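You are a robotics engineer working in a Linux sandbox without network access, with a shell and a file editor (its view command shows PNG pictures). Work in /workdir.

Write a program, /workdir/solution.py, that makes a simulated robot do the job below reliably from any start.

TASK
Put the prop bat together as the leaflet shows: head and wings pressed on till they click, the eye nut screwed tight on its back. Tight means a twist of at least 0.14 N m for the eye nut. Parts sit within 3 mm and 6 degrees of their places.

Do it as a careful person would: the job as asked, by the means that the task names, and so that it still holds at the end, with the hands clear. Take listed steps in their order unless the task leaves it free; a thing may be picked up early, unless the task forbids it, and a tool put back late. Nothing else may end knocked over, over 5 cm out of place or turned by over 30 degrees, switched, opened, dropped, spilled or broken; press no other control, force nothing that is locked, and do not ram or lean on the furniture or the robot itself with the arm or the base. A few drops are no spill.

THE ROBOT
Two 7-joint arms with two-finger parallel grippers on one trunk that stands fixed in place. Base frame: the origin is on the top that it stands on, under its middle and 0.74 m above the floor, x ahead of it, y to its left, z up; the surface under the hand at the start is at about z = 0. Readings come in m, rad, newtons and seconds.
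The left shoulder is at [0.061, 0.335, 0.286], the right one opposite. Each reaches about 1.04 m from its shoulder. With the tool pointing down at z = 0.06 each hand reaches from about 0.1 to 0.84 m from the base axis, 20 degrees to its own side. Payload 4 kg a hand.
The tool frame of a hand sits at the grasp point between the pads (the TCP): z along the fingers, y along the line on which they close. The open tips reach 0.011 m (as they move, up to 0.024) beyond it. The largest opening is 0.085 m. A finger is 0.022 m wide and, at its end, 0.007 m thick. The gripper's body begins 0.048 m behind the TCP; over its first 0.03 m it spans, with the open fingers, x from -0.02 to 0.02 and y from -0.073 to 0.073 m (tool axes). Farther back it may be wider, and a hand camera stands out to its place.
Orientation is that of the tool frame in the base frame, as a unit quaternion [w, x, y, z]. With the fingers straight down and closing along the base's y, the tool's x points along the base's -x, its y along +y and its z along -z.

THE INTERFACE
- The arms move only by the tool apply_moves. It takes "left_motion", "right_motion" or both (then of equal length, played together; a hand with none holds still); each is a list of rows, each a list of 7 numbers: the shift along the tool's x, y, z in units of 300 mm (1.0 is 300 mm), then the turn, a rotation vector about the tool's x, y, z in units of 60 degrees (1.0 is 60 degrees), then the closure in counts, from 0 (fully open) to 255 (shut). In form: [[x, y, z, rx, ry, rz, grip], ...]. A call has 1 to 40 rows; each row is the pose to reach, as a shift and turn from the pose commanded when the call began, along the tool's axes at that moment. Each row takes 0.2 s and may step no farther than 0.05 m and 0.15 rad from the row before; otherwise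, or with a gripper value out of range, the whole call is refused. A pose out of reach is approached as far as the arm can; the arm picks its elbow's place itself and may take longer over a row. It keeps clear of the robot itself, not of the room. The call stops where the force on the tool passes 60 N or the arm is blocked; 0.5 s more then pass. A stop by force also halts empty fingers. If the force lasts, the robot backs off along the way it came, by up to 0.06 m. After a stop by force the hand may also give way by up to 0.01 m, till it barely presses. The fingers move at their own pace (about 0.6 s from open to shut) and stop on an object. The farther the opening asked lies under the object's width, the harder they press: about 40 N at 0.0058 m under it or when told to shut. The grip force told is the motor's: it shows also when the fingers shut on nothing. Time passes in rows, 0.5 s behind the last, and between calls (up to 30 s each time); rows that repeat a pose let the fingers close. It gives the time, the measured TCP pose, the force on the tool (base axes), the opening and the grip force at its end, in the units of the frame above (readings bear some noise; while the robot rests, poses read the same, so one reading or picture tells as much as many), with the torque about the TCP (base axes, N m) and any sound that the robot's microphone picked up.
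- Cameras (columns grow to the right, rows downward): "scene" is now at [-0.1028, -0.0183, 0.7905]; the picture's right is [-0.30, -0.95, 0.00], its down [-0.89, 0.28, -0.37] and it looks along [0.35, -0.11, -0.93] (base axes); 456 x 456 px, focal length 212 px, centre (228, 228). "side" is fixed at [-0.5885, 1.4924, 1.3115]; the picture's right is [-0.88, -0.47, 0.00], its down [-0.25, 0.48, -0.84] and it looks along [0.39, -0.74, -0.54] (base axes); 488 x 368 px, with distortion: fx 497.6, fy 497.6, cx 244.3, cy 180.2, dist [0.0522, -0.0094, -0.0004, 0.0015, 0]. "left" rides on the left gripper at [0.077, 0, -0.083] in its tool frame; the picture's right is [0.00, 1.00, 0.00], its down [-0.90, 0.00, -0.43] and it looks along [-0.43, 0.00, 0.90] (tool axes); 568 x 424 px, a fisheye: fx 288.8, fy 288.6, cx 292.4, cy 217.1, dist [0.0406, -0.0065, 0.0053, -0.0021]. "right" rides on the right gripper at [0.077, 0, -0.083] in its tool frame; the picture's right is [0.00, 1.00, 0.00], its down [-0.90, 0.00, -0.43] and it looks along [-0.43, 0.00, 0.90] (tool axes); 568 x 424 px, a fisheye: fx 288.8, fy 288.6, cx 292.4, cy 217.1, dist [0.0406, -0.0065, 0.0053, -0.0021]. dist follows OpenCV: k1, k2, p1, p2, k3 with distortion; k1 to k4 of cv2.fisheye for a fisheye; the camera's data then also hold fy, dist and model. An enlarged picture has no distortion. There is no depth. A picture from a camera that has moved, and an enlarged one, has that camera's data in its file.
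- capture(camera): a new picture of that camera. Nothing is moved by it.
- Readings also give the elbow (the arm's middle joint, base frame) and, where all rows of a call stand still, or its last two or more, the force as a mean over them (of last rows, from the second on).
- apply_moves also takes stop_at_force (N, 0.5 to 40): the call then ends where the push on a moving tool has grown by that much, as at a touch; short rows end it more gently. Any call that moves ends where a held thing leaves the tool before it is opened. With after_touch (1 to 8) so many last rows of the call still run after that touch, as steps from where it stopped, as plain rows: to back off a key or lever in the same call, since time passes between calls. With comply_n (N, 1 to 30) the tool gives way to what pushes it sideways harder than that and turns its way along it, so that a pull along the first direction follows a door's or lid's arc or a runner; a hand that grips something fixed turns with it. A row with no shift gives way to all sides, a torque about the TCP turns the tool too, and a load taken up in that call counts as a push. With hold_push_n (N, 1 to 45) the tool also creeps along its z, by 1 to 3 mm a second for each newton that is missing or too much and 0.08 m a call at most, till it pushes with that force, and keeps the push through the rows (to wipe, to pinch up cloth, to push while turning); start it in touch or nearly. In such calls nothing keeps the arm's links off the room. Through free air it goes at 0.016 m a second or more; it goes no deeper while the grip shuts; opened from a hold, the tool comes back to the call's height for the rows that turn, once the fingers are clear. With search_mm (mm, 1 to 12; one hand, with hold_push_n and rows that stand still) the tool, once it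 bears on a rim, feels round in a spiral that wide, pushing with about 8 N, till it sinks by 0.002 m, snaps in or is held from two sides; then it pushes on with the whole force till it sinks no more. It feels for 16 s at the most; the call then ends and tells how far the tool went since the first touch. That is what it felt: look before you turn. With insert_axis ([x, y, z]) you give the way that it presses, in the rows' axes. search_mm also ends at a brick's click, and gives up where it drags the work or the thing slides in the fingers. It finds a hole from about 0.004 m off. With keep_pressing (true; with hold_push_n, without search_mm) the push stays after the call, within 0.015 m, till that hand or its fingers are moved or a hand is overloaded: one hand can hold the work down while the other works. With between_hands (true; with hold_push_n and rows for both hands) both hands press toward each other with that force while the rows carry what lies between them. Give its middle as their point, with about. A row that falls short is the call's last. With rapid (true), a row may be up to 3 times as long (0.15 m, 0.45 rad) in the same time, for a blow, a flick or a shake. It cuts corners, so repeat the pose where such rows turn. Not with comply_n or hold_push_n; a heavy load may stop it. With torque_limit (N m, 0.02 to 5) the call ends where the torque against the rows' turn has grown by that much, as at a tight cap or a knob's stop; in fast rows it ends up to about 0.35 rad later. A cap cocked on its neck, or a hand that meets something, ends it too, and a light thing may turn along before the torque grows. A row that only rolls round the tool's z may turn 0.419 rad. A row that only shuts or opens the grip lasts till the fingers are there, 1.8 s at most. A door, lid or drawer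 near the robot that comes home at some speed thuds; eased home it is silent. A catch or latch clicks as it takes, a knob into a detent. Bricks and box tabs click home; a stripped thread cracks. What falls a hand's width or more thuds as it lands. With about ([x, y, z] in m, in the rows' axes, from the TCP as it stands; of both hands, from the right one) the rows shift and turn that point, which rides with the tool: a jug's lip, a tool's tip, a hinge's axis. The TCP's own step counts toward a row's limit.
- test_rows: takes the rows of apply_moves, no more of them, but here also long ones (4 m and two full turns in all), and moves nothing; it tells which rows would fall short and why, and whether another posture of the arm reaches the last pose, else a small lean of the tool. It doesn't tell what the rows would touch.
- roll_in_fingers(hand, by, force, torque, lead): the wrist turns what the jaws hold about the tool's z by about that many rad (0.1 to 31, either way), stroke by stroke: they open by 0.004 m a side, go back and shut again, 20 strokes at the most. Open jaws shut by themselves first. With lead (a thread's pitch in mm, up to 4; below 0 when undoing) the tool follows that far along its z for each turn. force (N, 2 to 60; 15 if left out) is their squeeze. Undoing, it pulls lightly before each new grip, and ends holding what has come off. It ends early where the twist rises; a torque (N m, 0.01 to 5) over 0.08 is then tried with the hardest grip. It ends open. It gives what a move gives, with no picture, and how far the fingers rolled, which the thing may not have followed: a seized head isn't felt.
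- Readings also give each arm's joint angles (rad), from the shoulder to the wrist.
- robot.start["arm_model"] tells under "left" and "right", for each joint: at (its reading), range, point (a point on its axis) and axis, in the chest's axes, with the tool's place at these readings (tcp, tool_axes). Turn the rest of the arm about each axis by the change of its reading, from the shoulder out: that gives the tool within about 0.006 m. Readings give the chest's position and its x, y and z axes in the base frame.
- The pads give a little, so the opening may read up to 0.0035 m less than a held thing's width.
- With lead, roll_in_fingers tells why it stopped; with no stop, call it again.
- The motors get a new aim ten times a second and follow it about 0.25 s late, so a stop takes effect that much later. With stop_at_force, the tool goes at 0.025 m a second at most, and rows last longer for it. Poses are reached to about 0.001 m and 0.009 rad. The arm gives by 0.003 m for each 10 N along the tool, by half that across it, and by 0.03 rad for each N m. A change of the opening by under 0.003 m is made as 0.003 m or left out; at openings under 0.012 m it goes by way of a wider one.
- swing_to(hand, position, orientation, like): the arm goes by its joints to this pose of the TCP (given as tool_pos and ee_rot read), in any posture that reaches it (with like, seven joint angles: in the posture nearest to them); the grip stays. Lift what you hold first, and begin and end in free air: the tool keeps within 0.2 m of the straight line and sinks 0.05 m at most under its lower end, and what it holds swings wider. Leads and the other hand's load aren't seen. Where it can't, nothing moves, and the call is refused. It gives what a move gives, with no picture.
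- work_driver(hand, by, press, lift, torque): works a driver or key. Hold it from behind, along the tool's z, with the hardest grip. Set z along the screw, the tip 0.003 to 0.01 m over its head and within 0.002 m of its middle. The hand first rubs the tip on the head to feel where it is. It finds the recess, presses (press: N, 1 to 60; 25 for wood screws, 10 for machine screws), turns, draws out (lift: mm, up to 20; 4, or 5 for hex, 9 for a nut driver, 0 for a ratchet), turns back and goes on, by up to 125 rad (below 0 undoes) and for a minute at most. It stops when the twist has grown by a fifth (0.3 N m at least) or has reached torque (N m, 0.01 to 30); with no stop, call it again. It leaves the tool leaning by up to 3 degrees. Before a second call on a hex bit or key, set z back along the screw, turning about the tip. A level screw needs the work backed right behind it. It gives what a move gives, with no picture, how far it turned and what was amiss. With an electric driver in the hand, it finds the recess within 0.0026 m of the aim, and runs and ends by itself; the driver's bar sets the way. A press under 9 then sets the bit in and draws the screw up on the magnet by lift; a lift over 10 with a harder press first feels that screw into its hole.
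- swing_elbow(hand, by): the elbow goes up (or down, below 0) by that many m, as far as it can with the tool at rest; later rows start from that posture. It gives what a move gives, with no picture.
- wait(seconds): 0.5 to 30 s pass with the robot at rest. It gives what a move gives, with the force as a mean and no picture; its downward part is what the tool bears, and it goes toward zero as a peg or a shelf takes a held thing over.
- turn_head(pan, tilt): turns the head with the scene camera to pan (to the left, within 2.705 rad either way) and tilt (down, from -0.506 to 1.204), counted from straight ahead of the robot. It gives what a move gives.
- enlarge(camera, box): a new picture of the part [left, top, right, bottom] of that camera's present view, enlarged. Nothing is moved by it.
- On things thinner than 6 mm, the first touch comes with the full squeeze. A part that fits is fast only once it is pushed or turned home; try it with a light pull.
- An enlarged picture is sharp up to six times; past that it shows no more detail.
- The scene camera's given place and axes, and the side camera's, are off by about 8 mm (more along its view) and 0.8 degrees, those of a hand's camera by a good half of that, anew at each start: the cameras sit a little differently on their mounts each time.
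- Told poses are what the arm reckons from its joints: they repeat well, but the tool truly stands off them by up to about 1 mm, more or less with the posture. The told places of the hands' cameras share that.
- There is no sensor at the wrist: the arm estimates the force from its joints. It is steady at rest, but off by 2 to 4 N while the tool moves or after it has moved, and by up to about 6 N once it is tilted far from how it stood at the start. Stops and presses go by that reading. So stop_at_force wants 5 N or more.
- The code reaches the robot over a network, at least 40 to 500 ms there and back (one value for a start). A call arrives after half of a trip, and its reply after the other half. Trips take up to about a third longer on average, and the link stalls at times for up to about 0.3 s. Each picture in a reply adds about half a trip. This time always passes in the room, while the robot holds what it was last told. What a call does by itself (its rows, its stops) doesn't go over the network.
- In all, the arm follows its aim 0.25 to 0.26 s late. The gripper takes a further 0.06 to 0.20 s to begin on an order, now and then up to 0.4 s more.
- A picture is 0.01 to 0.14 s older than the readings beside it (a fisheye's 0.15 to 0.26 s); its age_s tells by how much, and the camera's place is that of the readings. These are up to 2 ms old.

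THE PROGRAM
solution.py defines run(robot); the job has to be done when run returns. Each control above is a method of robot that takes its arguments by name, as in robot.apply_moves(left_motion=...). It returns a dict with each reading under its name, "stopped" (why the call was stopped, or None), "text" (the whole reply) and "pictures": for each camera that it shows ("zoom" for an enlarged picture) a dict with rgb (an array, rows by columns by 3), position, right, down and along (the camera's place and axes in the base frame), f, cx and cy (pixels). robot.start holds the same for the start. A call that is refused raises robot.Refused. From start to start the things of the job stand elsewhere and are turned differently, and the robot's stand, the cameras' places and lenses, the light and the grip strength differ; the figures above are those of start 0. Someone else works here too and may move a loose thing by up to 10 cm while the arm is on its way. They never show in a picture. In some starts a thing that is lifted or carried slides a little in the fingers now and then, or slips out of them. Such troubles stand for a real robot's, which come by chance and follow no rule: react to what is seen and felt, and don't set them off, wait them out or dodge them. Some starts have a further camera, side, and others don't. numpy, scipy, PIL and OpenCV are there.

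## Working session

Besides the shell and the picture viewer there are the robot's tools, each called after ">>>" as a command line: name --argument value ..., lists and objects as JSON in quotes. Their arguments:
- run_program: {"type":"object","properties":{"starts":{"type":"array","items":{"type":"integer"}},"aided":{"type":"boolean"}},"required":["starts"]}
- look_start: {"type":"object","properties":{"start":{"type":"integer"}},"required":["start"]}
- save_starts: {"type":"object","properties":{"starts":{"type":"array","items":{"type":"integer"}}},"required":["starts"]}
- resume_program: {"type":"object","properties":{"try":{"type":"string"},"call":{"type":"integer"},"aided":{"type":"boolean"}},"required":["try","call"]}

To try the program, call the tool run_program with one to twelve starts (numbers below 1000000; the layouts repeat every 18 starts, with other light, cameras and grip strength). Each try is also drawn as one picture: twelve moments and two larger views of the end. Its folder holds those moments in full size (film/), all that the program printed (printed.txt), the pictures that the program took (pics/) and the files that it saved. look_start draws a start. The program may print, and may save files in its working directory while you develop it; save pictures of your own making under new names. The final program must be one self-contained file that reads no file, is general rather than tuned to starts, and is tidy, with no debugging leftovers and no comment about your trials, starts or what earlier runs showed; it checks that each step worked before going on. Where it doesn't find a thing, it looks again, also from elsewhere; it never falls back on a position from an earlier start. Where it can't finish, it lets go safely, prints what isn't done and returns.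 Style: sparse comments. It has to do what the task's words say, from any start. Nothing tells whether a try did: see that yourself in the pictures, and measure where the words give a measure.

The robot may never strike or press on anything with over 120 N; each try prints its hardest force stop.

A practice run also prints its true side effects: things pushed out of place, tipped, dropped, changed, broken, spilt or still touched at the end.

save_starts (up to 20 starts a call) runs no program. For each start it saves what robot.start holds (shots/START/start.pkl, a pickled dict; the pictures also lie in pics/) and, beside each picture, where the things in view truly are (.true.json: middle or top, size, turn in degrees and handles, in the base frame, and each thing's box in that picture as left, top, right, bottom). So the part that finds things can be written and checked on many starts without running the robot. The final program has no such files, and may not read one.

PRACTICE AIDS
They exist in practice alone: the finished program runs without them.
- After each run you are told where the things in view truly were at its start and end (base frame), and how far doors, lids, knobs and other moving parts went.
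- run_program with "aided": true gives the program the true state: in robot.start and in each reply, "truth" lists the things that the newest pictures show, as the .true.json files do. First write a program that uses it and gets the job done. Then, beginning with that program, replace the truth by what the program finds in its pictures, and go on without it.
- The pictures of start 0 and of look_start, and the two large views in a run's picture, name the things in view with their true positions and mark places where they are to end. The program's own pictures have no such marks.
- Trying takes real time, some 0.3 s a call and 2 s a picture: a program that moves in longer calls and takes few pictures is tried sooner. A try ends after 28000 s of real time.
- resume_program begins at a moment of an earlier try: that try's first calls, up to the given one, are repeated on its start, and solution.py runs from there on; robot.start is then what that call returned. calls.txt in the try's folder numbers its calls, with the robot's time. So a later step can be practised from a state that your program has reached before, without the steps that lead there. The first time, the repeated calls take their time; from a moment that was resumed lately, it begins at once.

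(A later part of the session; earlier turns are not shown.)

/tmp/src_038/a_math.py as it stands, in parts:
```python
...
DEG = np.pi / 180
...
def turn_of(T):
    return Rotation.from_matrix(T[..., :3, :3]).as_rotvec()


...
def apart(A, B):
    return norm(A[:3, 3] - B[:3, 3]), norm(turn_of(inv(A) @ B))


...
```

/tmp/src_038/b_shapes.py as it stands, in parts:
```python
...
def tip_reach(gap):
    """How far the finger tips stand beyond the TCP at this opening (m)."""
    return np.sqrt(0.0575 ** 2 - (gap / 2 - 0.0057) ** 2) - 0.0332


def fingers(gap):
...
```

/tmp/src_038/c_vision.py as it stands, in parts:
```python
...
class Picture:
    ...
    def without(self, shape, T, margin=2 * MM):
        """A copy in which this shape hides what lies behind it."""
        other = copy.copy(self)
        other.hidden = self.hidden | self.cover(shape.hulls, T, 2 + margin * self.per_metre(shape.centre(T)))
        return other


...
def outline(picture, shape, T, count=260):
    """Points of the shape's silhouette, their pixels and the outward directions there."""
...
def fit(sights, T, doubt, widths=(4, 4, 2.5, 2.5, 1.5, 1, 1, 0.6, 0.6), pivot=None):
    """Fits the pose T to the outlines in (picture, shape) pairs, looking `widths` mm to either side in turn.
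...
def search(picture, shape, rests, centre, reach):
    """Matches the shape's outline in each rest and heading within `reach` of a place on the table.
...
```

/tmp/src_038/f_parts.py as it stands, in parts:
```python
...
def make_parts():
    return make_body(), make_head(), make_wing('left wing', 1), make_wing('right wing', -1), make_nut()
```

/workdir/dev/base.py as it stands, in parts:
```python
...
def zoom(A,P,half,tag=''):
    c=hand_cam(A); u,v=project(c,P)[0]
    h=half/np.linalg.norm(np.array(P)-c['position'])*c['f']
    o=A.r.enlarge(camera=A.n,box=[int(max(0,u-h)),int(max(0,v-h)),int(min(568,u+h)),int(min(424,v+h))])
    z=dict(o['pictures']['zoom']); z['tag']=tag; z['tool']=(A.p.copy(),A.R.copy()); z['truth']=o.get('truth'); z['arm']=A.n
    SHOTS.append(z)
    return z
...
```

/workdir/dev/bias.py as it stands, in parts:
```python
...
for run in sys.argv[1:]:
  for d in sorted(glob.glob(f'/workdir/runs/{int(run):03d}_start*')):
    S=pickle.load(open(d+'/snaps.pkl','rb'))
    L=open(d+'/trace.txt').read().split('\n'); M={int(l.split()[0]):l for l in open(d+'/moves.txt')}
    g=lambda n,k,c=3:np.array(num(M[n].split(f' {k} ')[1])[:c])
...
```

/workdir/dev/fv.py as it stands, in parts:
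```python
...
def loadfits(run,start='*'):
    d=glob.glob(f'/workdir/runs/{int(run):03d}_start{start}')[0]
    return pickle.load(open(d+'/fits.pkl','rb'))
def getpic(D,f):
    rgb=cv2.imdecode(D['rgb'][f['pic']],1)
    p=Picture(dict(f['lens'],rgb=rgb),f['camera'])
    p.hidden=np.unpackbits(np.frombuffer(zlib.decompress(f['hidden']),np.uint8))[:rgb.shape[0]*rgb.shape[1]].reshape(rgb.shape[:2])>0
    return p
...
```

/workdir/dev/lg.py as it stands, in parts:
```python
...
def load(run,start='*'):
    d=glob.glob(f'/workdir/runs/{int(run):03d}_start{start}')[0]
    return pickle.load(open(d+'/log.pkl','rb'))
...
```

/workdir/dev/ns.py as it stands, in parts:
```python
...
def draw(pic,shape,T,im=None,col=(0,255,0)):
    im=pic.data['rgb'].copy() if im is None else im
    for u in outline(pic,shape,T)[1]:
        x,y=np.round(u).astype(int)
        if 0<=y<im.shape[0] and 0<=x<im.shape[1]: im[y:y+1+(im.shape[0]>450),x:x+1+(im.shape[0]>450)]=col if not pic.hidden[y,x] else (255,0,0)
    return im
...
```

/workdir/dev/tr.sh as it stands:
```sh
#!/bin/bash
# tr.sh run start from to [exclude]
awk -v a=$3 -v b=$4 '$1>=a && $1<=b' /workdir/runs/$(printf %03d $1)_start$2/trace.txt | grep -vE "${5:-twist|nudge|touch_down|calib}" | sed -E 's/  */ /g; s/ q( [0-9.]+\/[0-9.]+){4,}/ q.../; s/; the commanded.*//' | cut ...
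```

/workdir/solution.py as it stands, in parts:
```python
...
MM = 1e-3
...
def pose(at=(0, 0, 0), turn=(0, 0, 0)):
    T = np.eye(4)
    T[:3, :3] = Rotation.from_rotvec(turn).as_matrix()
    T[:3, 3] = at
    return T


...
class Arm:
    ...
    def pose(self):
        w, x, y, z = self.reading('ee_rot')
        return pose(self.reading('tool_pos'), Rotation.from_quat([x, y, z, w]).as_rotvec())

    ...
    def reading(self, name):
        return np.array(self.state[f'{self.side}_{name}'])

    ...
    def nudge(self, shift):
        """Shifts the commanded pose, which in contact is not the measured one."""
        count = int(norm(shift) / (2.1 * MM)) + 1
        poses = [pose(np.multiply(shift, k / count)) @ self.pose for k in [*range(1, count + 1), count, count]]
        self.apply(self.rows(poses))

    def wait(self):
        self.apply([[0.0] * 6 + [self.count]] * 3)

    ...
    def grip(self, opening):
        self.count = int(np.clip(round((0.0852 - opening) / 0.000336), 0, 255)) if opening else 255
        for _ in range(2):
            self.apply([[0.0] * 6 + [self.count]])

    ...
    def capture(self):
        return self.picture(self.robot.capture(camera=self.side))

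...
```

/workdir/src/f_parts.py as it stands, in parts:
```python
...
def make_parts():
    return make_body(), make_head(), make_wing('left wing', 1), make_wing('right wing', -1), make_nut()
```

View /tmp/a.png

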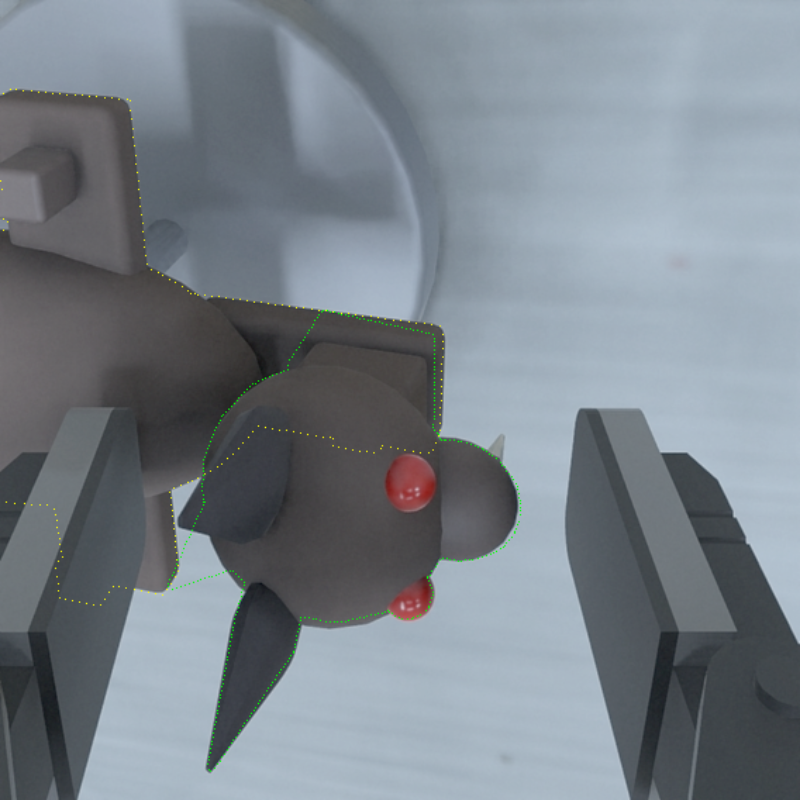

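```bash
cd /workdir && cat > dev/x_reseat.py <<'E'

def run(robot):
    a = Arm.__new__(Arm); a.robot, a.side, a.state, a.count, a.clicked = robot, 'left', robot.start, 99, False
    def tell(tag):
        r = robot.capture(camera='left')
        t = {x['name']: x for x in r['truth']}
        print(tag, [(n, t[n]['centre'], t[n]['yaw'], t[n]['tilt']) for n in ('bat head', 'bat body') if n in t], np.round(a.pose[:3, 3] / MM, 1), a.reading('force'), round(a.gap / MM, 1))
    a.wait(); tell('start')
    a.grip(0); tell('gripped')
    for v in ((0,0,1.5),(0,0,1.5),(0,0,-3),(0,2,0),(0,2,0),(0,-4,0),(0,-2,0),(0,-2,0),(0,4,0),(2,0,0),(-4,0,0),(2,0,0),(0,0,-5),(0,0,5)):
        a.nudge(MM * np.array(v)); tell(str(v))
    a.grip(0.052); tell('open')
    a.wait(); a.wait(); tell('later')
    robot.enlarge(camera='left', box=[200, 150, 400, 350])
E
cat src/*.py dev/x_reseat.py > solution.py
```

```text
(no output)
```

>>> resume_program --try "runs/038_start51" --call 281 --aided true

```text
start 51: the program ran to its end; ended at 562 s after 40 calls; force stops 0; side effects: none; picture: runs/040_start51/film.png
truly, at the start (base frame, m): bat body middle [0.245, -0.166, 0.042], turned 175.0 degrees; bat head middle [0.257, 0.097, 0.016], turned 101.0 degrees; left bat wing middle [0.293, -0.002, 0.008], turned -85.0 degrees; right bat wing middle [0.126, 0.152, 0.008], turned -131.0 degrees; eye nut middle [0.326, -0.283, 0.006], turned 35.0 degrees; bat leaflet middle [0.571, -0.157, 0.133], turned -105.0 degrees; small headstone middle [0.33, 0.315, 0.044], turned -90.0 degrees
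truly, at the end (base frame, m): bat body middle [0.244, -0.166, 0.042], turned 175.0 degrees; bat head middle [0.19, -0.162, 0.078], turned 177.0 degrees; left bat wing middle [0.403, -0.024, 0.008], turned -59.0 degrees; right bat wing middle [0.126, 0.152, 0.008], turned -131.0 degrees; eye nut middle [0.43, 0.061, 0.018], turned 61.0 degrees; bat leaflet middle [0.571, -0.157, 0.133], turned -105.0 degrees
at body', [0.245, -0.166, 0.042], 175.0, 0)] [ 186.1 -160.6   89.8] [0.9 0.9 0.7] 36.9
(0, 0, 1.5) [('bat head', [0.19, -0.161, 0.078], 177.0, 5), ('bat body', [0.245, -0.166, 0.042], 174.0, 0)] [ 186.3 -160.5   90.1] [-0.8  0.7 -2. ] 36.9
(0, 0, 1.5) [('bat head', [0.191, -0.161, 0.08], 177.0, 5), ('bat body', [0.245, -0.166, 0.042], 174.0, 1)] [ 186.9 -160.3   91.3] [ 3.4 -0.6 -5. ] 36.9
(0, 0, -3) [('bat head', [0.19, -0.161, 0.078], 177.0, 5), ('bat body', [0.245, -0.166, 0.042], 175.0, 0)] [ 186.  -160.5   89.9] [ 0.5  1.2 -0.2] 36.9
(0, 2, 0) [('bat head', [0.19, -0.16, 0.078], 176.0, 5), ('bat body', [0.245, -0.165, 0.042], 174.0, 0)] [ 186.3 -159.5   89.7] [-0.7 -2.1 -2. ] 36.9
(0, 2, 0) [('bat head', [0.19, -0.158, 0.078], 176.0, 5), ('bat body', [0.244, -0.164, 0.042], 173.0, 0)] [ 186.  -157.1   89.8] [-0.4 -2.6 -1.8] 36.9
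(0, -4, 0) [('bat head', [0.19, -0.159, 0.078], 176.0, 5), ('bat body', [0.244, -0.164, 0.042], 173.0, 0)] [ 186.  -158.4   89.6] [-0.6  4.4  0.8] 36.9
(0, -2, 0) [('bat head', [0.19, -0.161, 0.078], 177.0, 6), ('bat body', [0.244, -0.166, 0.042], 174.0, 0)] [ 185.6 -160.6   89.8] [-3.2  5.4  1.5] 36.9
(0, -2, 0) [('bat head', [0.19, -0.163, 0.078], 177.0, 6), ('bat body', [0.244, -0.166, 0.042], 175.0, 0)] [ 185.4 -162.5   89.9] [-3.2  6.   1.7] 36.9
(0, 4, 0) [('bat head', [0.19, -0.162, 0.078], 176.0, 6), ('bat body', [0.244, -0.166, 0.042], 175.0, 0)] [ 185.7 -161.3   89.9] [-1.7  0.4  0.2] 36.9
(2, 0, 0) [('bat head', [0.19, -0.162, 0.078], 176.0, 6), ('bat body', [0.244, -0.166, 0.042], 175.0, 0)] [ 186.  -161.1   90. ] [-4.2  2.5  1.2] 36.9
(-4, 0, 0) [('bat head', [0.19, -0.162, 0.078], 177.0, 5), ('bat body', [0.244, -0.166, 0.042], 175.0, 0)] [ 185.7 -160.9   89.9] [2.6 2.  0.5] 36.9
(2, 0, 0) [('bat head', [0.19, -0.162, 0.078], 177.0, 6), ('bat body', [0.244, -0.166, 0.042], 175.0, 0)] [ 185.8 -160.9   90. ] [-0.1  3.   0.8] 36.9
(0, 0, -5) [('bat head', [0.19, -0.162, 0.078], 177.0, 6), ('bat body', [0.244, -0.166, 0.042], 175.0, 0)] [ 185.8 -161.    89.9] [-2.3  6.   9.6] 36.9
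(0, 0, 5) [('bat head', [0.19, -0.162, 0.078], 177.0, 6), ('bat body', [0.244, -0.166, 0.042], 175.0, 0)] [ 186.  -161.    89.9] [-1.3  3.   0.5] 36.9
open [('bat head', [0.19, -0.162, 0.078], 177.0, 5), ('bat body', [0.244, -0.166, 0.042], 175.0, 0)] [ 186.9 -160.9   89.7] [ 0.5  1.7 -0.8] 52.8
later [('bat head', [0.19, -0.162, 0.078], 177.0, 5), ('bat body', [0.244, -0.166, 0.042], 175.0, 0)] [ 186.9 -160.9   89.7] [ 0.5  1.7 -0.8] 52.8
```

```bash
cd /workdir/dev && cat > pr.py <<'E'
from fv import *
import sys,re
NM={'head':('bat head',(49,0,52)),'left wing':('left bat wing',(8,31,58)),'right wing':('right bat wing',(8,-31,58))}
for run in sys.argv[2:]:
  for d in sorted(glob.glob(f'/workdir/runs/{int(run):03d}_start*'),key=lambda d:int(d.split('start')[1])):
    try: L=open(d+'/trace.txt').read().split('\n'); D=pickle.load(open(d+'/fits.pkl','rb'))
    except Exception: continue
    part=None;prof=None;dabs=0
    for l in L:
        m=re.match(r'\s*(\d+)\s+step (head|left wing|right wing) (\w+) (g\d+) seat',l)
        if m: part=m[2]; g=m[3][0]+m[4]; prof=None
        m=re.search(r'line_up -> .*home z ([\d.]+)',l)
        if m: hz=float(m[1]); dabs=[]; prof=None
        m=re.search(r'slip_on -> off (.*)',l)
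        if m: prof=[]; off=m[1]
        m=re.match(r'\s*(\d+)\s+nudge -> \[(.*?)\] z ([\d.]+) F \[(.*?)\]',l)
        if m and part and part in sys.argv[1]:
            s=[float(x) for x in m[2].split()]; F=[float(x) for x in m[4].split()]
            if prof is None:
                if s[2]<-6 and isinstance(dabs,list): dabs.append(f'{float(m[3])-hz:.1f}/{F[2]:.0f}')
            elif s[2]<0: prof.append(f'{float(m[3])-hz:.1f}/{F[2]:.0f}')
            else:
                n,seat=NM[part]; k=int(m[1])
                T=[f['truth'] for f in D['fits'] if f['n']>k and n in f['truth'] and 'bat body' in f['truth']][:3]
                print(d.split('/')[-1].replace('_start',':'),part[0],g,'tilt',[t[n]['tilt'] for t in T][:1],'dabs',' '.join(dabs),'|',' '.join(prof)); prof=None; dabs=0
E
python pr.py head 26 27 28 29 30 31 32 33 37 38 | cut -c1-200
```

```text
028:2 h lg0 tilt [3] dabs 6.5/5 | 6.0/6 5.4/7 4.5/8 3.9/12 3.4/13 3.1/16 0.0/13
028:5 h rg0 tilt [2] dabs 5.9/4 | 5.4/6 5.0/8 4.1/9 3.4/11 0.0/7
028:6 h rg0 tilt [2] dabs 5.9/4 | 5.6/5 5.3/8 4.3/9 3.5/12 3.2/14 -0.5/11
028:8 h lg1 tilt [4] dabs 6.3/6 | 6.1/8 5.6/11 4.7/9 4.2/13 3.7/12 3.3/14 0.2/10
028:13 h lg0 tilt [1] dabs 6.5/5 | 6.1/6 5.8/9 5.3/12 4.2/11 4.0/13 3.4/15 3.1/17 -0.2/13
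028:15 h lg0 tilt [8] dabs 6.6/3 | 6.0/5 5.6/7 5.3/10 4.1/10 3.4/10 3.1/13 2.9/16 2.7/16 2.0/20 1.8/21 1.4/24 0.4/24 0.1/25 -0.4/26 -0.8/28
028:15 h lg1 tilt [1] dabs 6.5/5 | 6.3/8 6.0/10 5.7/12 4.3/12 3.8/16 3.5/18 -0.2/12
028:16 h lg0 tilt [2] dabs 5.9/1 | 5.5/4 5.1/6 3.7/9 3.3/10 2.9/13 -0.7/8
028:17 h lg0 tilt [14] dabs 7.5/9 5.7/6 | 5.2/8 4.7/10 4.5/10 3.0/13 2.7/13 2.5/16 2.4/18 2.1/21 1.9/25 1.6/25 1.0/26 0.4/28 0.3/30 0.2/32
028:17 h lg0 tilt [1] dabs 8.2/10 7.9/9 5.9/7 | 5.4/9 4.9/11 4.3/13 3.2/16 2.7/18 -0.8/12
029:6 h rg0 tilt [0] dabs 5.8/5 | 5.4/6 4.3/9 3.8/9 3.5/10 2.7/14 -0.7/10
029:8 h lg1 tilt [1] dabs 6.3/7 | 6.0/8 5.5/13 4.2/14 3.8/15 0.0/9
029:11 h rg1 tilt [11] dabs 7.8/8 7.6/6 7.9/8 7.8/10 7.7/7 8.0/7 7.7/6 7.4/6 7.7/8 7.9/7 8.5/8 8.4/7 7.9/8 7.6/7 | 7.6/10 7.6/13 7.5/15 7.5/15 7.5/18 7.4/18 7.4/22 7.4/25 7.3/27 7.2/30 7.1/30
029:11 h rg1 tilt [2] dabs 8.3/8 7.8/6 8.1/9 8.3/9 7.9/7 8.4/7 5.7/4 | 5.3/7 4.8/8 4.5/10 3.7/11 3.2/14 2.8/15 -0.9/10
029:15 h lg0 tilt [1] dabs 6.6/4 | 5.8/6 5.5/7 5.1/11 4.4/10 4.0/12 3.5/14 3.1/16 -0.3/13
029:17 h lg0 tilt [0] dabs 7.7/10 7.9/9 5.6/6 | 5.1/8 5.1/9 4.7/12 3.8/13 3.3/14 2.7/15 2.3/18 -1.2/14
030:0 h lg1 tilt [0] dabs 6.2/4 | 5.9/5 5.4/5 4.5/8 3.7/9
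030:7 h lg1 tilt [] dabs 6.7/2 | 6.2/4 5.9/6 5.5/7 5.2/10
031:1 h rg1 tilt [0] dabs 6.7/5 | 6.2/6 5.9/8 5.0/9 4.6/12 4.1/11 3.7/15 0.3/9
031:7 h lg1 tilt [1] dabs 6.6/2 | 6.1/5 5.7/6 5.3/9 4.6/9 4.3/9 3.8/12 3.6/14 -0.5/12
031:9 h rg1 tilt [2] dabs 6.7/4 | 6.1/7 5.7/8 5.3/10 4.3/11 3.8/14 3.4/16 0.1/14
031:14 h lg0 tilt [1] dabs 5.6/7 | 5.1/10 4.4/10 3.9/10 3.3/14 -0.5/10
037:36 h lg0 tilt [0] dabs 6.4/4 | 6.0/6 5.7/9 4.5/9 4.1/13 3.8/12 -0.1/12
037:37 h rg0 tilt [1] dabs 6.1/2 | 5.6/3 5.3/6 5.0/6 3.9/9 3.5/11 3.2/13 -0.6/8
037:38 h lg0 tilt [0] dabs 6.1/6 | 5.7/7 5.3/7 4.3/12 3.5/12 3.1/15 2.9/13 -0.6/15
037:39 h lg1 tilt [0] dabs 6.2/5 | 5.7/7 5.2/10 4.8/9 4.0/12 3.6/11 3.2/14 2.8/15 -0.8/11
037:40 h lg1 tilt [0] dabs 6.6/5 | 6.2/8 5.9/8 5.3/10 5.0/12 3.9/14 3.5/14 3.2/16 2.9/16 -0.7/15
037:41 h rg0 tilt [0] dabs 5.7/4 | 5.2/5 4.8/6 4.4/10 3.4/10 2.8/12 1.3/10 -1.1/12
037:42 h rg1 tilt [1] dabs 6.5/5 | 5.9/8 5.6/10 4.4/10 3.9/14 3.4/15 -0.3/9
037:43 h lg0 tilt [0] dabs 6.0/4 | 5.5/5 5.2/8 4.9/10 4.3/9 3.5/10 3.1/14 2.8/15 -0.8/13
037:44 h lg0 tilt [2] dabs 6.3/5 | 5.8/7 5.3/9 4.5/10 4.1/9 3.6/11 3.1/17 0.0/11
038:45 h lg1 tilt [0] dabs 5.9/4 | 5.3/6 4.2/9 3.7/12 3.5/13 0.1/8
038:46 h rg1 tilt [0] dabs 6.4/6 | 5.9/8 5.7/12 4.5/11 3.7/14 3.5/14 -0.1/10
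038:47 h rg1 tilt [1] dabs 6.4/5 | 5.8/6 5.5/8 5.0/10 4.2/9 3.8/11 3.1/12 2.8/12 -0.8/11
038:48 h lg0 tilt [1] dabs 6.4/5 | 6.1/7 5.8/9 5.3/10 4.0/13 3.4/12 3.0/15 -0.1/14
038:49 h lg1 tilt [0] dabs 6.5/7 | 6.3/7 6.1/10 5.8/11 5.0/11 4.5/12 4.0/14 3.6/15 -0.2/12
038:50 h lg0 tilt [1] dabs 6.1/4 | 5.7/10 4.9/9 4.0/14 0.7/8
038:51 h lg0 tilt [5] dabs 8.0/8 8.0/6 7.9/8 5.7/2 | 5.2/3 4.7/6 4.4/6 3.4/8 2.9/10 2.6/12 2.2/14 -0.7/10
038:52 h lg0 tilt [0] dabs 6.5/4 | 6.1/5 5.7/8 5.3/11 4.4/9 3.7/12 3.4/16 -0.1/12
038:53 h lg0 tilt [1] dabs 6.0/5 | 5.6/6 5.5/8 5.0/9 4.0/12 3.7/11 3.1/17 -0.8/9
```

```bash
cd /workdir && cat > dev/x_reseat.py <<'E'

def run(robot):
    import pickle, zlib
    S = pickle.loads(zlib.decompress(pickle.load(open('/workdir/runs/038_start51/snaps.pkl', 'rb'))[282])) if 0 else None
    a = Arm.__new__(Arm); a.robot, a.side, a.state, a.count, a.clicked = robot, 'left', robot.start, 255, False
    def tell(tag):
        r = robot.enlarge(camera='left', box=[200, 150, 400, 350])
        t = {x['name']: x for x in r['truth']}
        print(tag, [(t[n]['centre'], t[n]['yaw'], t[n]['tilt']) for n in ('bat head', 'bat body') if n in t], np.round(a.pose[:3, 3] / MM, 1), a.reading('force'), round(a.gap / MM, 1))
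    tell('start')
    for v in ((0.9,0.4),(0,0.1),(-0.1,0.5),(0,-0.1),(-0.1,0.4),(-0.1,0.3),(-0.1,0.3),(-0.1,0.4),(0,0)):
        a.nudge(MM * np.r_[v, -1.5]); tell(str(a.clicked))
        if a.clicked: break
E
cat src/*.py dev/x_reseat.py > solution.py
```

```text
(no output)
```

>>> resume_program --try "runs/038_start51" --call 270 --aided true

```text
start 51: the program ran to its end; ended at 521 s after 17 calls; force stops 0; side effects: bat head is still touched; picture: runs/041_start51/film.png
truly, at the start (base frame, m): bat body middle [0.245, -0.166, 0.042], turned 175.0 degrees; bat head middle [0.257, 0.097, 0.016], turned 101.0 degrees; left bat wing middle [0.293, -0.002, 0.008], turned -85.0 degrees; right bat wing middle [0.126, 0.152, 0.008], turned -131.0 degrees; eye nut middle [0.326, -0.283, 0.006], turned 35.0 degrees; bat leaflet middle [0.571, -0.157, 0.133], turned -105.0 degrees; small headstone middle [0.33, 0.315, 0.044], turned -90.0 degrees
truly, at the end (base frame, m): bat body middle [0.245, -0.166, 0.042], turned 175.0 degrees; bat head middle [0.19, -0.161, 0.078], turned 176.0 degrees; left bat wing middle [0.403, -0.024, 0.008], turned -59.0 degrees; right bat wing middle [0.126, 0.152, 0.008], turned -131.0 degrees; eye nut middle [0.43, 0.061, 0.018], turned 61.0 degrees; bat leaflet middle [0.571, -0.157, 0.133], turned -105.0 degrees
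start [([0.191, -0.162, 0.084], 176.0, 6), ([0.245, -0.166, 0.042], 175.0, 0)] [ 186.4 -160.7   95.9] [2.5 3.5 2.5] 36.9
False [([0.191, -0.162, 0.084], 176.0, 6), ([0.245, -0.166, 0.042], 175.0, 0)] [ 186.5 -160.6   95.4] [1.9 2.1 2.4] 36.9
False [([0.191, -0.162, 0.084], 176.0, 6), ([0.245, -0.166, 0.042], 175.0, 0)] [ 186.5 -160.9   95. ] [1.1 2.9 5.1] 36.9
False [([0.191, -0.162, 0.083], 176.0, 6), ([0.245, -0.166, 0.042], 175.0, 0)] [ 186.4 -160.7   94.7] [1.4 0.3 5.4] 36.9
False [([0.191, -0.162, 0.082], 176.0, 6), ([0.245, -0.166, 0.042], 175.0, 0)] [ 186.4 -160.7   93.4] [0.8 0.9 8.4] 36.9
False [([0.191, -0.162, 0.082], 176.0, 6), ([0.245, -0.166, 0.042], 175.0, 0)] [ 186.4 -160.7   93. ] [ 0.2  2.  11.1] 36.9
False [([0.191, -0.162, 0.081], 176.0, 6), ([0.245, -0.166, 0.042], 175.0, 0)] [ 186.1 -161.    92.7] [ 0.3  2.3 12.7] 36.9
False [([0.19, -0.162, 0.081], 176.0, 6), ([0.245, -0.166, 0.042], 175.0, 0)] [ 186.  -160.9   92.3] [ 0.2  1.7 11.2] 36.9
True [([0.19, -0.162, 0.078], 176.0, 5), ([0.245, -0.166, 0.042], 175.0, 0)] [ 186.  -160.3   89.3] [0.4 1.6 9.4] 36.9
```

```bash
cd /workdir/dev && ls ../runs/041_start51/pics | head -4; cat > /tmp/t.py <<'E'
from fv import *
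import json
parts=make_parts(); body,head=parts[:2]
S=pickle.load(open('/workdir/runs/038_start51/snaps.pkl','rb'))
s=pickle.loads(zlib.decompress(S[282]))
cam=s['arms'][0]['camera']; B=s['parts'][0]['pose']
D=loadfits(38,51); f=[f for f in D['fits'] if f['pic']==34][0]
held=inv(f['camera']@inv(cam))@f['result'][0]
st=s['arms'][0]['state']
w,x,y,z=st['left_ee_rot']; T=pose([0.1864,-0.1607,0.0959],Rotation.from_quat([x,y,z,w]).as_rotvec())
fn=sorted(glob.glob('/workdir/runs/041_start51/pics/*zoom.png'))[0]
j=json.load(open(fn[:-3]+'json')); rgb=cv2.imread(fn)[...,::-1]
p=Picture(dict(j,rgb=rgb),T@cam).without(fingers(0.0369),T,1.2*MM).without(body.shape,B)
pivot=T@pose((0,0,tip_reach(0.0369)-5*MM))
h=fit([(p,head.shape)],T@held,head.play,pivot=pivot); R=inv(B@head.seat)@h.pose
print(h.matched,h.seen,np.round(R[:3,3]/MM,1),np.round(turn_of(R)/DEG,1), 'before',np.round(turn_of(inv(B@head.seat)@T@held)/DEG,1))
im=draw(p,head.shape,h.pose)
im=(255*(im/255.)**0.6).astype(np.uint8)
cv2.imwrite('/tmp/a.png',cv2.resize(im[...,::-1],(700,700)))
E
python - < /tmp/t.py
```

```text
311_zoom.json
311_zoom.png
313_zoom.json
313_zoom.png
1.0 0.49855907780979825 [-0.7 -0.9  6.8] [-3.6 -3.4  0.3] before [-0.2  0.1 -0. ]
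```

View /tmp/a.png

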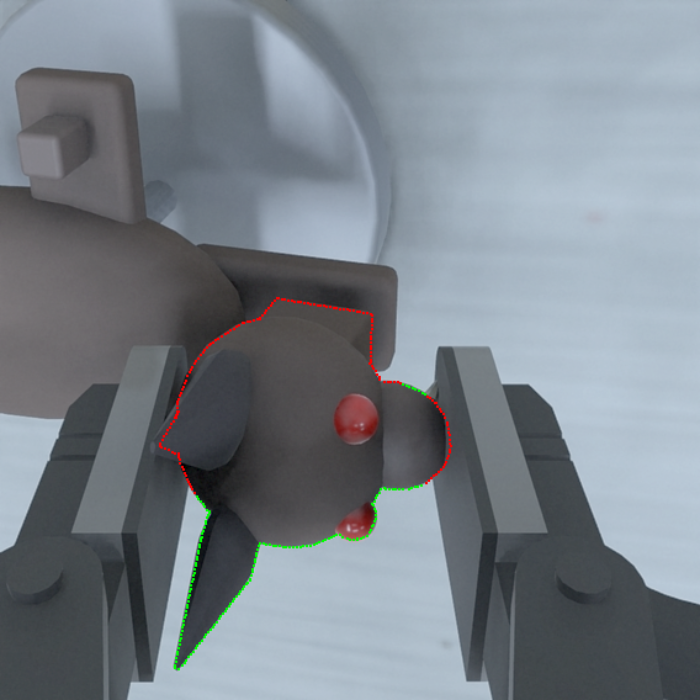

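```bash
cd /workdir && grep -n "step eye" runs/038_start52/trace.txt; a=$(grep "step eye" runs/038_start52/trace.txt | grep seat | head -1 | awk '{print $1}'); W=230 dev/tr.sh 38 52 $a $((a+175)) 'calib|nudge' | head -70
```

```text
37: 169  step eye nut left g6 > [ 230.  -260.     9.9] y125 t102
47: 210  step eye nut left g1 > [ 230. -260.    0.] y-60 t0
111: 376  step eye nut left g11 seat 2
133: 433  step eye nut left g11 seat 2
153: 489  step eye nut left g13 > [350. -20.   0.] y-150 t0
156: 497  step eye nut left g11 seat 2
 376 step eye nut left g11 seat 2
 384 examine -> eye nut 0.90 [ 231.1 -258.6 -0. ] y-59 t0 pic 45 q 0.90/1.00 err [-0.9 0.3 0.7] yaw 0.2 tilt 0.1/0
 396 take -> z 35.8 F [-0.3 0.1 -0.5] gap 6.0 g 29 off [-0. 0. 0.6] [ 0.4 -0.1 0. ] q3 -0.0
 400 in_hand -> pic 46 q 0.95/0.12 moved [-1.2 -0. 0.7] [ 0. -12. -0.] err [-1.6 1.5 -0.5] yaw 0.4 tilt 12.3/0 gap 6.0
 403 line_up -> pic 47 q 0.91/0.77 0.99/0.58 body err [-0.2 0.8 -0. ] yaw 0.4 tilt 0.3/0 off [-0.2 -0.2 12.7] home z 113.4 z 126.1 F [ 0.7 0.4 -0.1] gap 6.0 g 29
 410 touch_down -> pads at 93.5
 413 twist -> 90 along 0.2 sum 0.25 pic 48 q 0.85/0.61 z 119.4 F [-0.5 2.8 8.4] gap 6.0 g 29 Tz 0.02 bat -60.0 [149. -99. 42.] eye -119.0 [144. -91. 102.]
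 419 held_fast -> False
 420 SETBACK in screw_on the thread of the eye nut did not catch
 424 in_hand -> pic 49 q 1.00/0.12 moved [-0.1 -0. 0.3] [ 0. -1.3 -0. ] err [-1.2 1.1 -0.1] yaw -0.0 tilt 13.3/0 gap 6.0
 433 step eye nut left g11 seat 2
 441 examine -> eye nut 0.84 [ 230.5 -256.3 1.7] y-59 t12 pic 50 q... err [-0.6 0.4 2. ] yaw -0.0 tilt 11.9/0
 450 take -> z 36.1 F [-1.2 0.9 0.2] gap 6.0 g 29 off [-0.1 0. -0.1] [ 0. -0. 0.] q3 -0.0
 454 in_hand -> pic 51 q 1.00/0.14 moved [-1.1 -0.1 0.9] [ 0.1 -10. 0. ] err [-0.6 0.5 0.5] yaw 0.3 tilt 10.2/12 gap 6.0
 461 line_up -> pic 52 q 0.90/0.76 1.00/0.58 body err [ 0.2 1.1 -0. ] yaw 0.3 tilt 0.3/0 off [ 0.7 -0.3 13.2] home z 112.9 z 126.1 F [-0.4 1.1 0.4] gap 6.0 g 29
 466 touch_down -> pads at 94.8
 469 twist -> 90 along -0.2 sum 0.25 pic 53 q 0.90/0.54 z 120.5 F [0.7 1. 5.8] gap 6.0 g 29 Tz 0.09 bat -60.0 [149. -99. 42.] eye -119.0 [143. -92. 103.]
 475 held_fast -> False
 476 SETBACK in screw_on the thread of the eye nut did not catch
 480 in_hand -> pic 54 q 1.00/0.13 moved [-0.1 -0. 0.2] [ 0. -0.9 -0. ] err [0.1 0.7 0.1] yaw 0.0 tilt 22.5/0 gap 6.0
 489 step eye nut left g13 > [350. -20. 0.] y-150 t0
 497 examine -> eye nut 0.94 [ 232.2 -260.6 -0. ] y-59 t0 pic 55 q... err [0.2 0.4 0.7] yaw -0.1 tilt 0.1/0
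 497 take -> None
 497 step eye nut left g11 seat 2
 505 examine -> eye nut 0.90 [ 232. -260.6 -0.2] y-59 t0 pic 56 q 0.90/1.00 err [0. 0.4 0.5] yaw 0.2 tilt 0.0/0
 517 take -> z 35.1 F [0.4 0.9 0.5] gap 6.0 g 29 off [0.4 0. 0. ] [ 0.1 -0.1 0.2] q3 -0.0
 521 in_hand -> pic 57 q 1.00/0.19 moved [ 0.1 -0. -0.3] [-0. 1.1 0. ] err [-0.1 -0.2 0.6] yaw -0.7 tilt 0.6/1 gap 6.0
 524 line_up -> pic 58 q 0.87/0.75 0.99/0.58 body err [-0.1 0.4 -0. ] yaw 0.2 tilt 0.3/0 off [ 0. 0.3 12.9] home z 112.0 z 124.9 F [-0.3 1.2 -0.4] gap 6.0 g 29
 532 touch_down -> pads at 93.1
 535 twist -> 90 along -0.1 sum 0.25 pic 59 q 0.87/0.48 z 117.2 F [0.3 4.3 6.2] gap 6.0 g 29 Tz 0.01 bat -60.0 [149. -99. 42.] eye -120.0 [144. -90. 101.]
 539 held_fast -> True
 543 twist -> 102 along 1.6 sum 0.53 pic 60 q 0.93/0.76 z 117.2 F [-2.7 1.2 0.3] gap 11.7 g 1 Tz 0.03 bat -61.0 [149. -98. 42.] eye 153.0 [144. -89. 101.]
```

```bash
cd /workdir && for d in runs/03[78]_start*; do awk -v d=$d '/step eye nut.*seat/{on=1} /step /&&!/eye nut.*seat/{on=0} on&&/in_hand/{s=$0} on&&/held_fast/{gsub(/ +/," ",s); print substr(d,6), s, "=>", $NF}' $d/trace.txt; done | sed 's/in_hand -> pic [0-9]* //' | cut -c1-190
```

```text
037_start36  530 q 1.00/0.20 moved [ 0. -0.1 -0.2] [ 0.1 0.1 -0. ] err [-0.4 0.2 0. ] yaw -0.3 tilt 0.2/0 gap 5.9 => True
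037_start37  278 q 1.00/0.18 moved [ 0. -0.1 0.4] [ 0.1 -0. -0. ] err [-0.1 0.4 -0.2] yaw -0.5 tilt 0.3/0 gap 6.0 => True
037_start38  368 q 1.00/0.18 moved [ 0.1 -0.1 -0.1] [0.1 0.7 0. ] err [-0.4 0.6 -0. ] yaw 0.0 tilt 0.3/0 gap 6.0 => True
037_start39  361 q 1.00/0.14 moved [-0. 0. 0.3] [-0.1 -0.1 0. ] err [-0.1 -1.2 -0.6] yaw -0.1 tilt 0.4/0 gap 6.1 => True
037_start40  562 q 1.00/0.17 moved [-0.3 -0.1 -1.6] [-0. -1.3 0. ] err [-1. -1.5 -1. ] yaw 0.1 tilt 1.5/3 gap 6.0 => True
037_start41  304 q 1.00/0.18 moved [-0.1 -0.1 -0. ] [ 0.1 -0.4 -0. ] err [ 0.5 0.1 -0.2] yaw 0.2 tilt 0.4/0 gap 6.0 => True
037_start42  454 q 1.00/0.13 moved [-0.1 0. 0. ] [-0. -0.4 0. ] err [-0.3 -0.5 0.4] yaw -0.3 tilt 0.6/0 gap 5.9 => True
037_start43  301 q 1.00/0.17 moved [-0.1 -0. -0.1] [-0. -0.7 0. ] err [-0.5 0.8 0.9] yaw -0.0 tilt 0.9/1 gap 6.1 => True
037_start44  386 q 1.00/0.07 moved [-0.1 0.1 -1.3] [ 0. -0.5 -0. ] err [-1.4 -1. -0.6] yaw 0.0 tilt 0.2/2 gap 6.1 => True
038_start45  639 q 1.00/0.16 moved [-0.1 -0.1 -0.1] [ 0. -0.8 0. ] err [-0.3 0.3 0. ] yaw 0.5 tilt 1.2/0 gap 6.1 => True
038_start46  533 q 1.00/0.17 moved [-0. -0. -0.3] [-0. -0.2 0. ] err [ 0.4 -0.3 0.5] yaw 0.0 tilt 0.3/0 gap 5.9 => True
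038_start47  263 q 1.00/0.17 moved [ 0.1 -0. 0.3] [ 0.1 0.3 -0. ] err [ 0.1 -0.3 0. ] yaw 0.3 tilt 0.3/0 gap 5.9 => True
038_start48  339 q 1.00/0.06 moved [-0. 0. -0.1] [0. 0.4 0. ] err [-0.6 1. -0.2] yaw -0.3 tilt 0.2/0 gap 5.9 => True
038_start49  365 q 1.00/0.17 moved [ 0. -0.2 -0.3] [0.1 0. 0. ] err [-0.1 0.4 0. ] yaw -0.7 tilt 0.1/0 gap 5.9 => True
038_start50  351 q 1.00/0.19 moved [-0. 0. 0.1] [-0. -0.1 0. ] err [-0.4 -0. -0.4] yaw 0.4 tilt 0.5/1 gap 6.0 => True
038_start51  399 q 1.00/0.17 moved [ 0.1 -0.1 -0.4] [0.1 0.4 0. ] err [-0.3 -0.1 0.5] yaw 0.1 tilt 0.5/0 gap 6.0 => True
038_start52  400 q 0.95/0.12 moved [-1.2 -0. 0.7] [ 0. -12. -0.] err [-1.6 1.5 -0.5] yaw 0.4 tilt 12.3/0 gap 6.0 => False
038_start52  454 q 1.00/0.14 moved [-1.1 -0.1 0.9] [ 0.1 -10. 0. ] err [-0.6 0.5 0.5] yaw 0.3 tilt 10.2/12 gap 6.0 => False
038_start52  521 q 1.00/0.19 moved [ 0.1 -0. -0.3] [-0. 1.1 0. ] err [-0.1 -0.2 0.6] yaw -0.7 tilt 0.6/1 gap 6.0 => True
038_start53  422 q 0.00/0.00 0.00/0.00 0.00/0.00 0.00/0.00 0.00/0.06 0.00/0.00 0.00/0.00 0.00/0.00 0.00/0.00 0.11/0.10 moved [-0. 0. 0.] [-0. 0. 0.] err [-0.2 1.5 0.5] yaw 0.1 tilt 0.2/0 gap
```

```bash
cd /workdir/dev && python fv.py 38 52 46,49,50,51,54,57
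```

```text
(no output)
```

View /tmp/a.png

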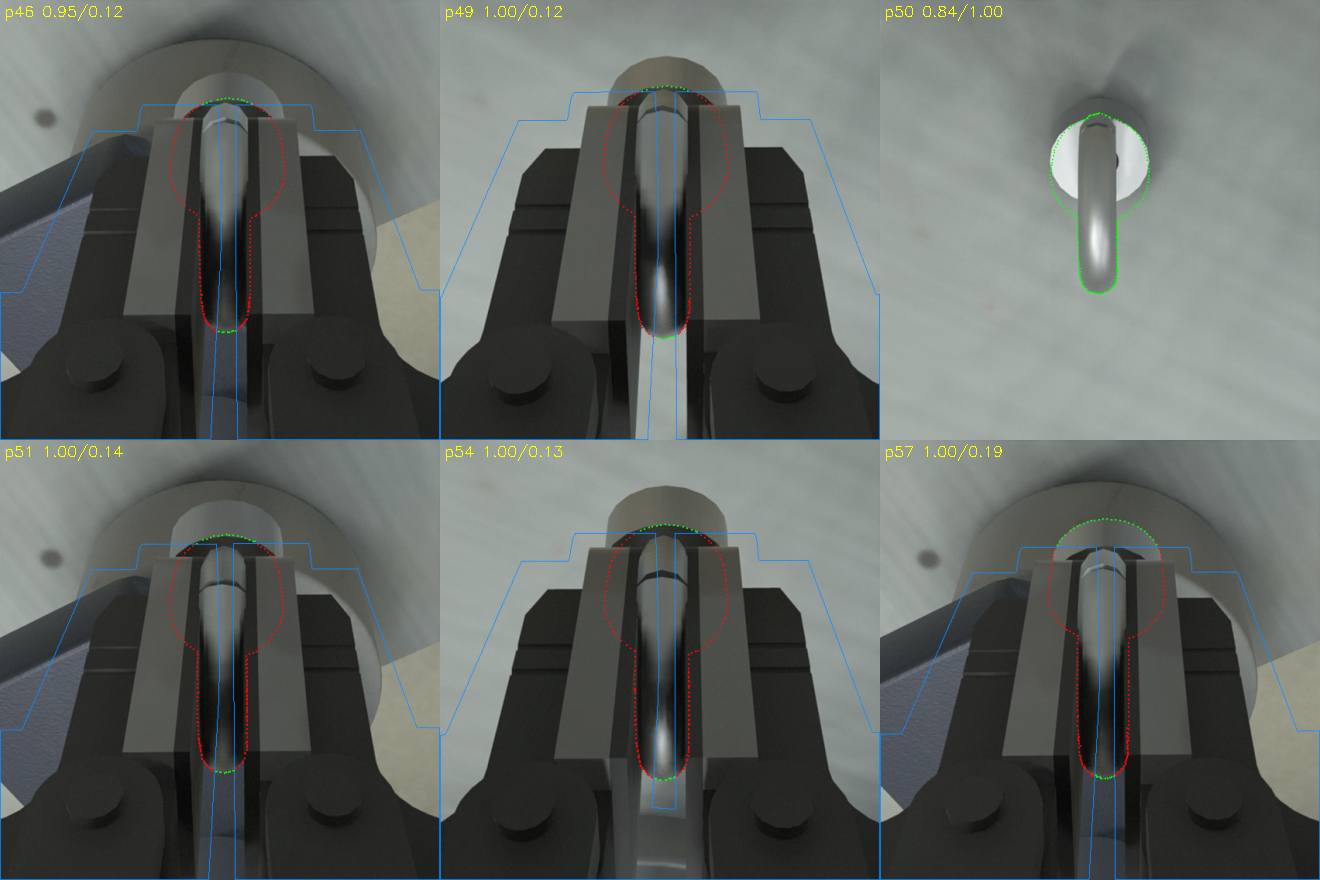

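```bash
cd /workdir/dev && cat > ih.py <<'E'
from fv import *
import sys,re
parts=make_parts(); by={len(p.shape.points):p for p in parts}
for run in sys.argv[2:]:
  for d in sorted(glob.glob(f'/workdir/runs/{int(run):03d}_start*'),key=lambda d:int(d.split('start')[1])):
    try: D=pickle.load(open(d+'/fits.pkl','rb'))
    except Exception: continue
    for f in D['fits']:
        p=by.get(f['points'])
        if p is None or 'pivot' not in f['kw'] or f['args'] or p.name not in sys.argv[1] or len(f['doubt'])!=6 or f['kw']['pivot'][2,2]>0: continue
        if 'wing' in p.name:
            p=max(parts[2:4],key=lambda q:-np.abs(outline(getpic(D,f),q.shape,f['result'][0])[1].mean(0)-f['uv'].astype(float).mean(0)).sum())
        pic=getpic(D,f); pv=f['kw']['pivot']
        def ch(T):
            M=inv(pv)@T@inv(f['guess'])@pv; return f"{np.round(M[:3,3]/MM,1)} {np.round(turn_of(M)/DEG)}"
        a=fit([(pic,p.shape)],f['guess'],p.play,pivot=pv); b=fit([(pic,p.shape)],f['guess'],p.play,(1.5,1,1,0.6,0.6),pivot=pv)
        t=f['truth'].get({'head':'bat head','eye nut':'eye nut','left wing':'left bat wing','right wing':'right bat wing','body':'bat body'}[p.name])
        tl=lambda T:np.arccos(T[2,2].clip(-1,1))/DEG
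        s,r=apart(a.pose,b.pose)
        if s>0.7*MM or r>2*DEG or apart(a.pose,f['guess'])[0]>2*MM:
            print(d.split('/')[-1].replace('_start',':'),f['pic'],p.name[:6],f'wide {a.matched:.2f}/{a.seen:.2f}',ch(a.pose),f'| narrow {b.matched:.2f}/{b.seen:.2f}',ch(b.pose),f"| tilt {tl(a.pose):.0f} {tl(b.pose):.0f} true {t and t['tilt']}")
E
python ih.py 'eye nut' 28 29 30 31 32 33 34 37 38 | sed 's/  */ /g'
```

```text
028:2 35 eye nu wide 0.83/0.68 [-0.3 -0.4 1.9] [-1. 4. -0.] | narrow 0.76/0.74 [-0.2 -0.3 0.1] [-1. 0. 0.] | tilt 4 0 true 1
028:5 26 eye nu wide 0.84/0.67 [-0.3 -0.9 1.2] [-1. 6. -0.] | narrow 0.74/0.75 [-0.2 -0.2 -0. ] [-0. 1. 1.] | tilt 6 1 true 3
028:5 49 eye nu wide 0.70/0.62 [ 0.2 -0.4 -1.8] [-1. 4. 0.] | narrow 0.47/0.73 [ 0.1 0. -0.2] [ 1. 1. -0.] | tilt 5 1 true 1
028:8 33 eye nu wide 0.83/0.64 [-0.2 -0.1 1.7] [-0. 3. 0.] | narrow 1.00/0.63 [-0.2 -0. 0.3] [-0. 0. 0.] | tilt 3 0 true 1
028:13 26 eye nu wide 0.96/0.79 [-1.3 -0.5 -0.2] [ 1. 0. -1.] | narrow 0.46/0.83 [-1. -0.1 1.3] [-1. 1. 1.] | tilt 101 104 true 101
028:13 28 eye nu wide 0.82/0.73 [-0.5 -0.6 2.3] [-1. 5. -0.] | narrow 0.75/0.76 [-0.3 -0. 0.3] [-1. 0. -0.] | tilt 5 0 true 0
028:15 59 eye nu wide 0.94/0.17 [ 0.7 0.1 -3.6] [-0. 4. 0.] | narrow 1.00/0.15 [-0. 0.1 -0.5] [-0. -0. 0.] | tilt 4 0 true 0
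028:16 41 eye nu wide 0.93/0.65 [-0.4 -0.2 2.2] [-0. 4. 0.] | narrow 0.99/0.70 [-0.4 -0.2 0.8] [-0. 0. 0.] | tilt 4 0 true 1
028:17 29 eye nu wide 0.82/0.74 [-0.4 0.6 1.1] [0. 6. 0.] | narrow 0.71/0.76 [-0.1 0. -0.9] [ 1. -0. -1.] | tilt 6 1 true 1
029:6 35 eye nu wide 0.93/0.65 [-0.3 -0.1 1.1] [0. 4. 0.] | narrow 1.00/0.71 [-0.2 0. -0.5] [ 0. 0. -0.] | tilt 4 0 true 0
029:11 26 eye nu wide 0.84/0.70 [-0. -0.3 0.7] [-1. 4. -0.] | narrow 0.89/0.74 [-0.3 -0.4 -0.4] [-2. 0. 0.] | tilt 5 1 true 0
029:11 51 eye nu wide 0.34/0.32 [-0.2 0. -2.5] [-0. 2. 0.] | narrow 0.18/0.50 [ 0.1 -0. -0.1] [-0. -1. 0.] | tilt 2 1 true 0
029:17 33 eye nu wide 0.73/0.72 [-0.2 -0.4 1.8] [-1. 6. -1.] | narrow 0.72/0.77 [-0.3 -0.1 0.2] [-1. -1. 0.] | tilt 6 1 true 0
031:9 31 eye nu wide 0.88/0.71 [ 0. -0.4 2.5] [-0. 4. 0.] | narrow 0.99/0.73 [ 0.2 -0.3 0.4] [-0. -0. 0.] | tilt 4 0 true 1
031:14 26 eye nu wide 0.70/0.69 [0.3 0. 1.3] [-0. 3. 0.] | narrow 1.00/0.65 [-0.3 0.1 0.2] [ 0. -0. -0.] | tilt 105 102 true 102
031:14 28 eye nu wide 0.81/0.68 [-0.2 -0.5 1.5] [-1. 4. -0.] | narrow 0.87/0.72 [-0.1 -0.5 -0.3] [-1. 0. 0.] | tilt 4 1 true 1
034:1 23 eye nu wide 0.69/0.79 [-0.7 -0.1 1.5] [ 0. 3. -0.] | narrow 0.93/0.78 [-0.7 -0.2 0.3] [-0. 0. 1.] | tilt 3 1 true 1
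034:2 33 eye nu wide 0.85/0.68 [-0.2 -0.3 2.5] [-1. 4. -0.] | narrow 0.86/0.73 [-0. -0.2 0.4] [-2. 0. 0.] | tilt 4 1 true 1
034:2 129 eye nu wide 0.88/0.74 [-0.7 -0.5 -0.4] [-1. 4. -0.] | narrow 0.48/0.85 [-0.8 0.3 1.5] [ 1. -0. 0.] | tilt 4 1 true 1
034:12 112 eye nu wide 0.77/0.71 [ 0. -0.5 -0.1] [-1. 5. -0.] | narrow 0.79/0.76 [-0.1 -0.2 -1.2] [-1. -0. 0.] | tilt 5 0 true 1
034:14 28 eye nu wide 0.67/0.68 [ 0.2 -0.1 1.2] [-0. 3. -0.] | narrow 1.00/0.65 [-0.4 -0.1 0.1] [-1. -0. 0.] | tilt 105 102 true 102
034:14 30 eye nu wide 0.86/0.69 [-0.1 0.7 1.7] [1. 4. 0.] | narrow 0.89/0.73 [ 0.1 0.5 -0.2] [ 2. 0. -1.] | tilt 4 1 true 1
037:37 24 eye nu wide 0.90/0.66 [-0.3 0.2 1.2] [-0. 3. 0.] | narrow 0.95/0.66 [-0.2 0.1 -0.1] [-0. 0. -0.] | tilt 4 1 true 1
037:38 34 eye nu wide 0.85/0.70 [-0.3 -0.8 -0.7] [-1. 4. -0.] | narrow 0.59/0.77 [-0.2 -0.1 0.2] [ 1. 1. -0.] | tilt 4 1 true 1
037:40 34 eye nu wide 0.66/0.72 [-0.3 0.7 -0.8] [1. 6. 0.] | narrow 0.60/0.79 [-0.5 -0.1 0.7] [-1. 2. 0.] | tilt 6 2 true 2
037:42 40 eye nu wide 0.96/0.66 [-0.4 -0.2 1.4] [0. 5. 0.] | narrow 1.00/0.73 [-0.6 -0.1 0.1] [-0. 0. 0.] | tilt 5 1 true 1
037:43 25 eye nu wide 0.82/0.67 [-0.6 0.9 1.4] [ 0. 8. -0.] | narrow 0.37/0.78 [-0.3 -0.2 0.6] [-0. -1. -1.] | tilt 8 1 true 6
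038:46 35 eye nu wide 0.74/0.66 [-0.1 0.3 -0.9] [1. 5. 0.] | narrow 0.52/0.75 [-0.1 -0.2 0.1] [-1. 2. 0.] | tilt 5 2 true 0
038:48 39 eye nu wide 0.67/0.68 [-0.1 -0.2 1.7] [0. 3. 0.] | narrow 1.00/0.73 [-0.3 -0.2 0.8] [0. 0. 0.] | tilt 3 1 true 1
038:49 32 eye nu wide 0.87/0.66 [ 0.1 -0.7 1.9] [-1. 4. 0.] | narrow 1.00/0.70 [ 0.1 -0.4 0.4] [-2. 0. 1.] | tilt 4 0 true 1
038:50 26 eye nu wide 0.77/0.66 [ 0.5 -0.3 0.3] [-0. 3. -0.] | narrow 0.99/0.67 [-0.2 -0.2 -0.8] [-1. -1. -0.] | tilt 105 102 true 102
038:50 28 eye nu wide 0.80/0.65 [-0.2 0.2 0.9] [1. 4. 0.] | narrow 0.86/0.69 [-0.1 0.2 -0.7] [ 2. 0. -0.] | tilt 4 1 true 1
038:52 35 eye nu wide 0.88/0.65 [-0.4 0.1 1.3] [0. 4. 0.] | narrow 0.99/0.66 [-0.2 0.1 -0.3] [ 0. 0. -1.] | tilt 3 0 true 0
038:52 46 eye nu wide 0.95/0.12 [-1.2 -0. 0.7] [ 0. -12. -0.] | narrow 1.00/0.22 [0.2 0.1 0.5] [-0. 2. 0.] | tilt 12 2 true 0
038:52 51 eye nu wide 1.00/0.14 [-1.1 -0.1 0.9] [ 0. -10. 0.] | narrow 0.27/0.17 [-0. -0. 0.8] [-0. -0. 0.] | tilt 10 1 true 12
```

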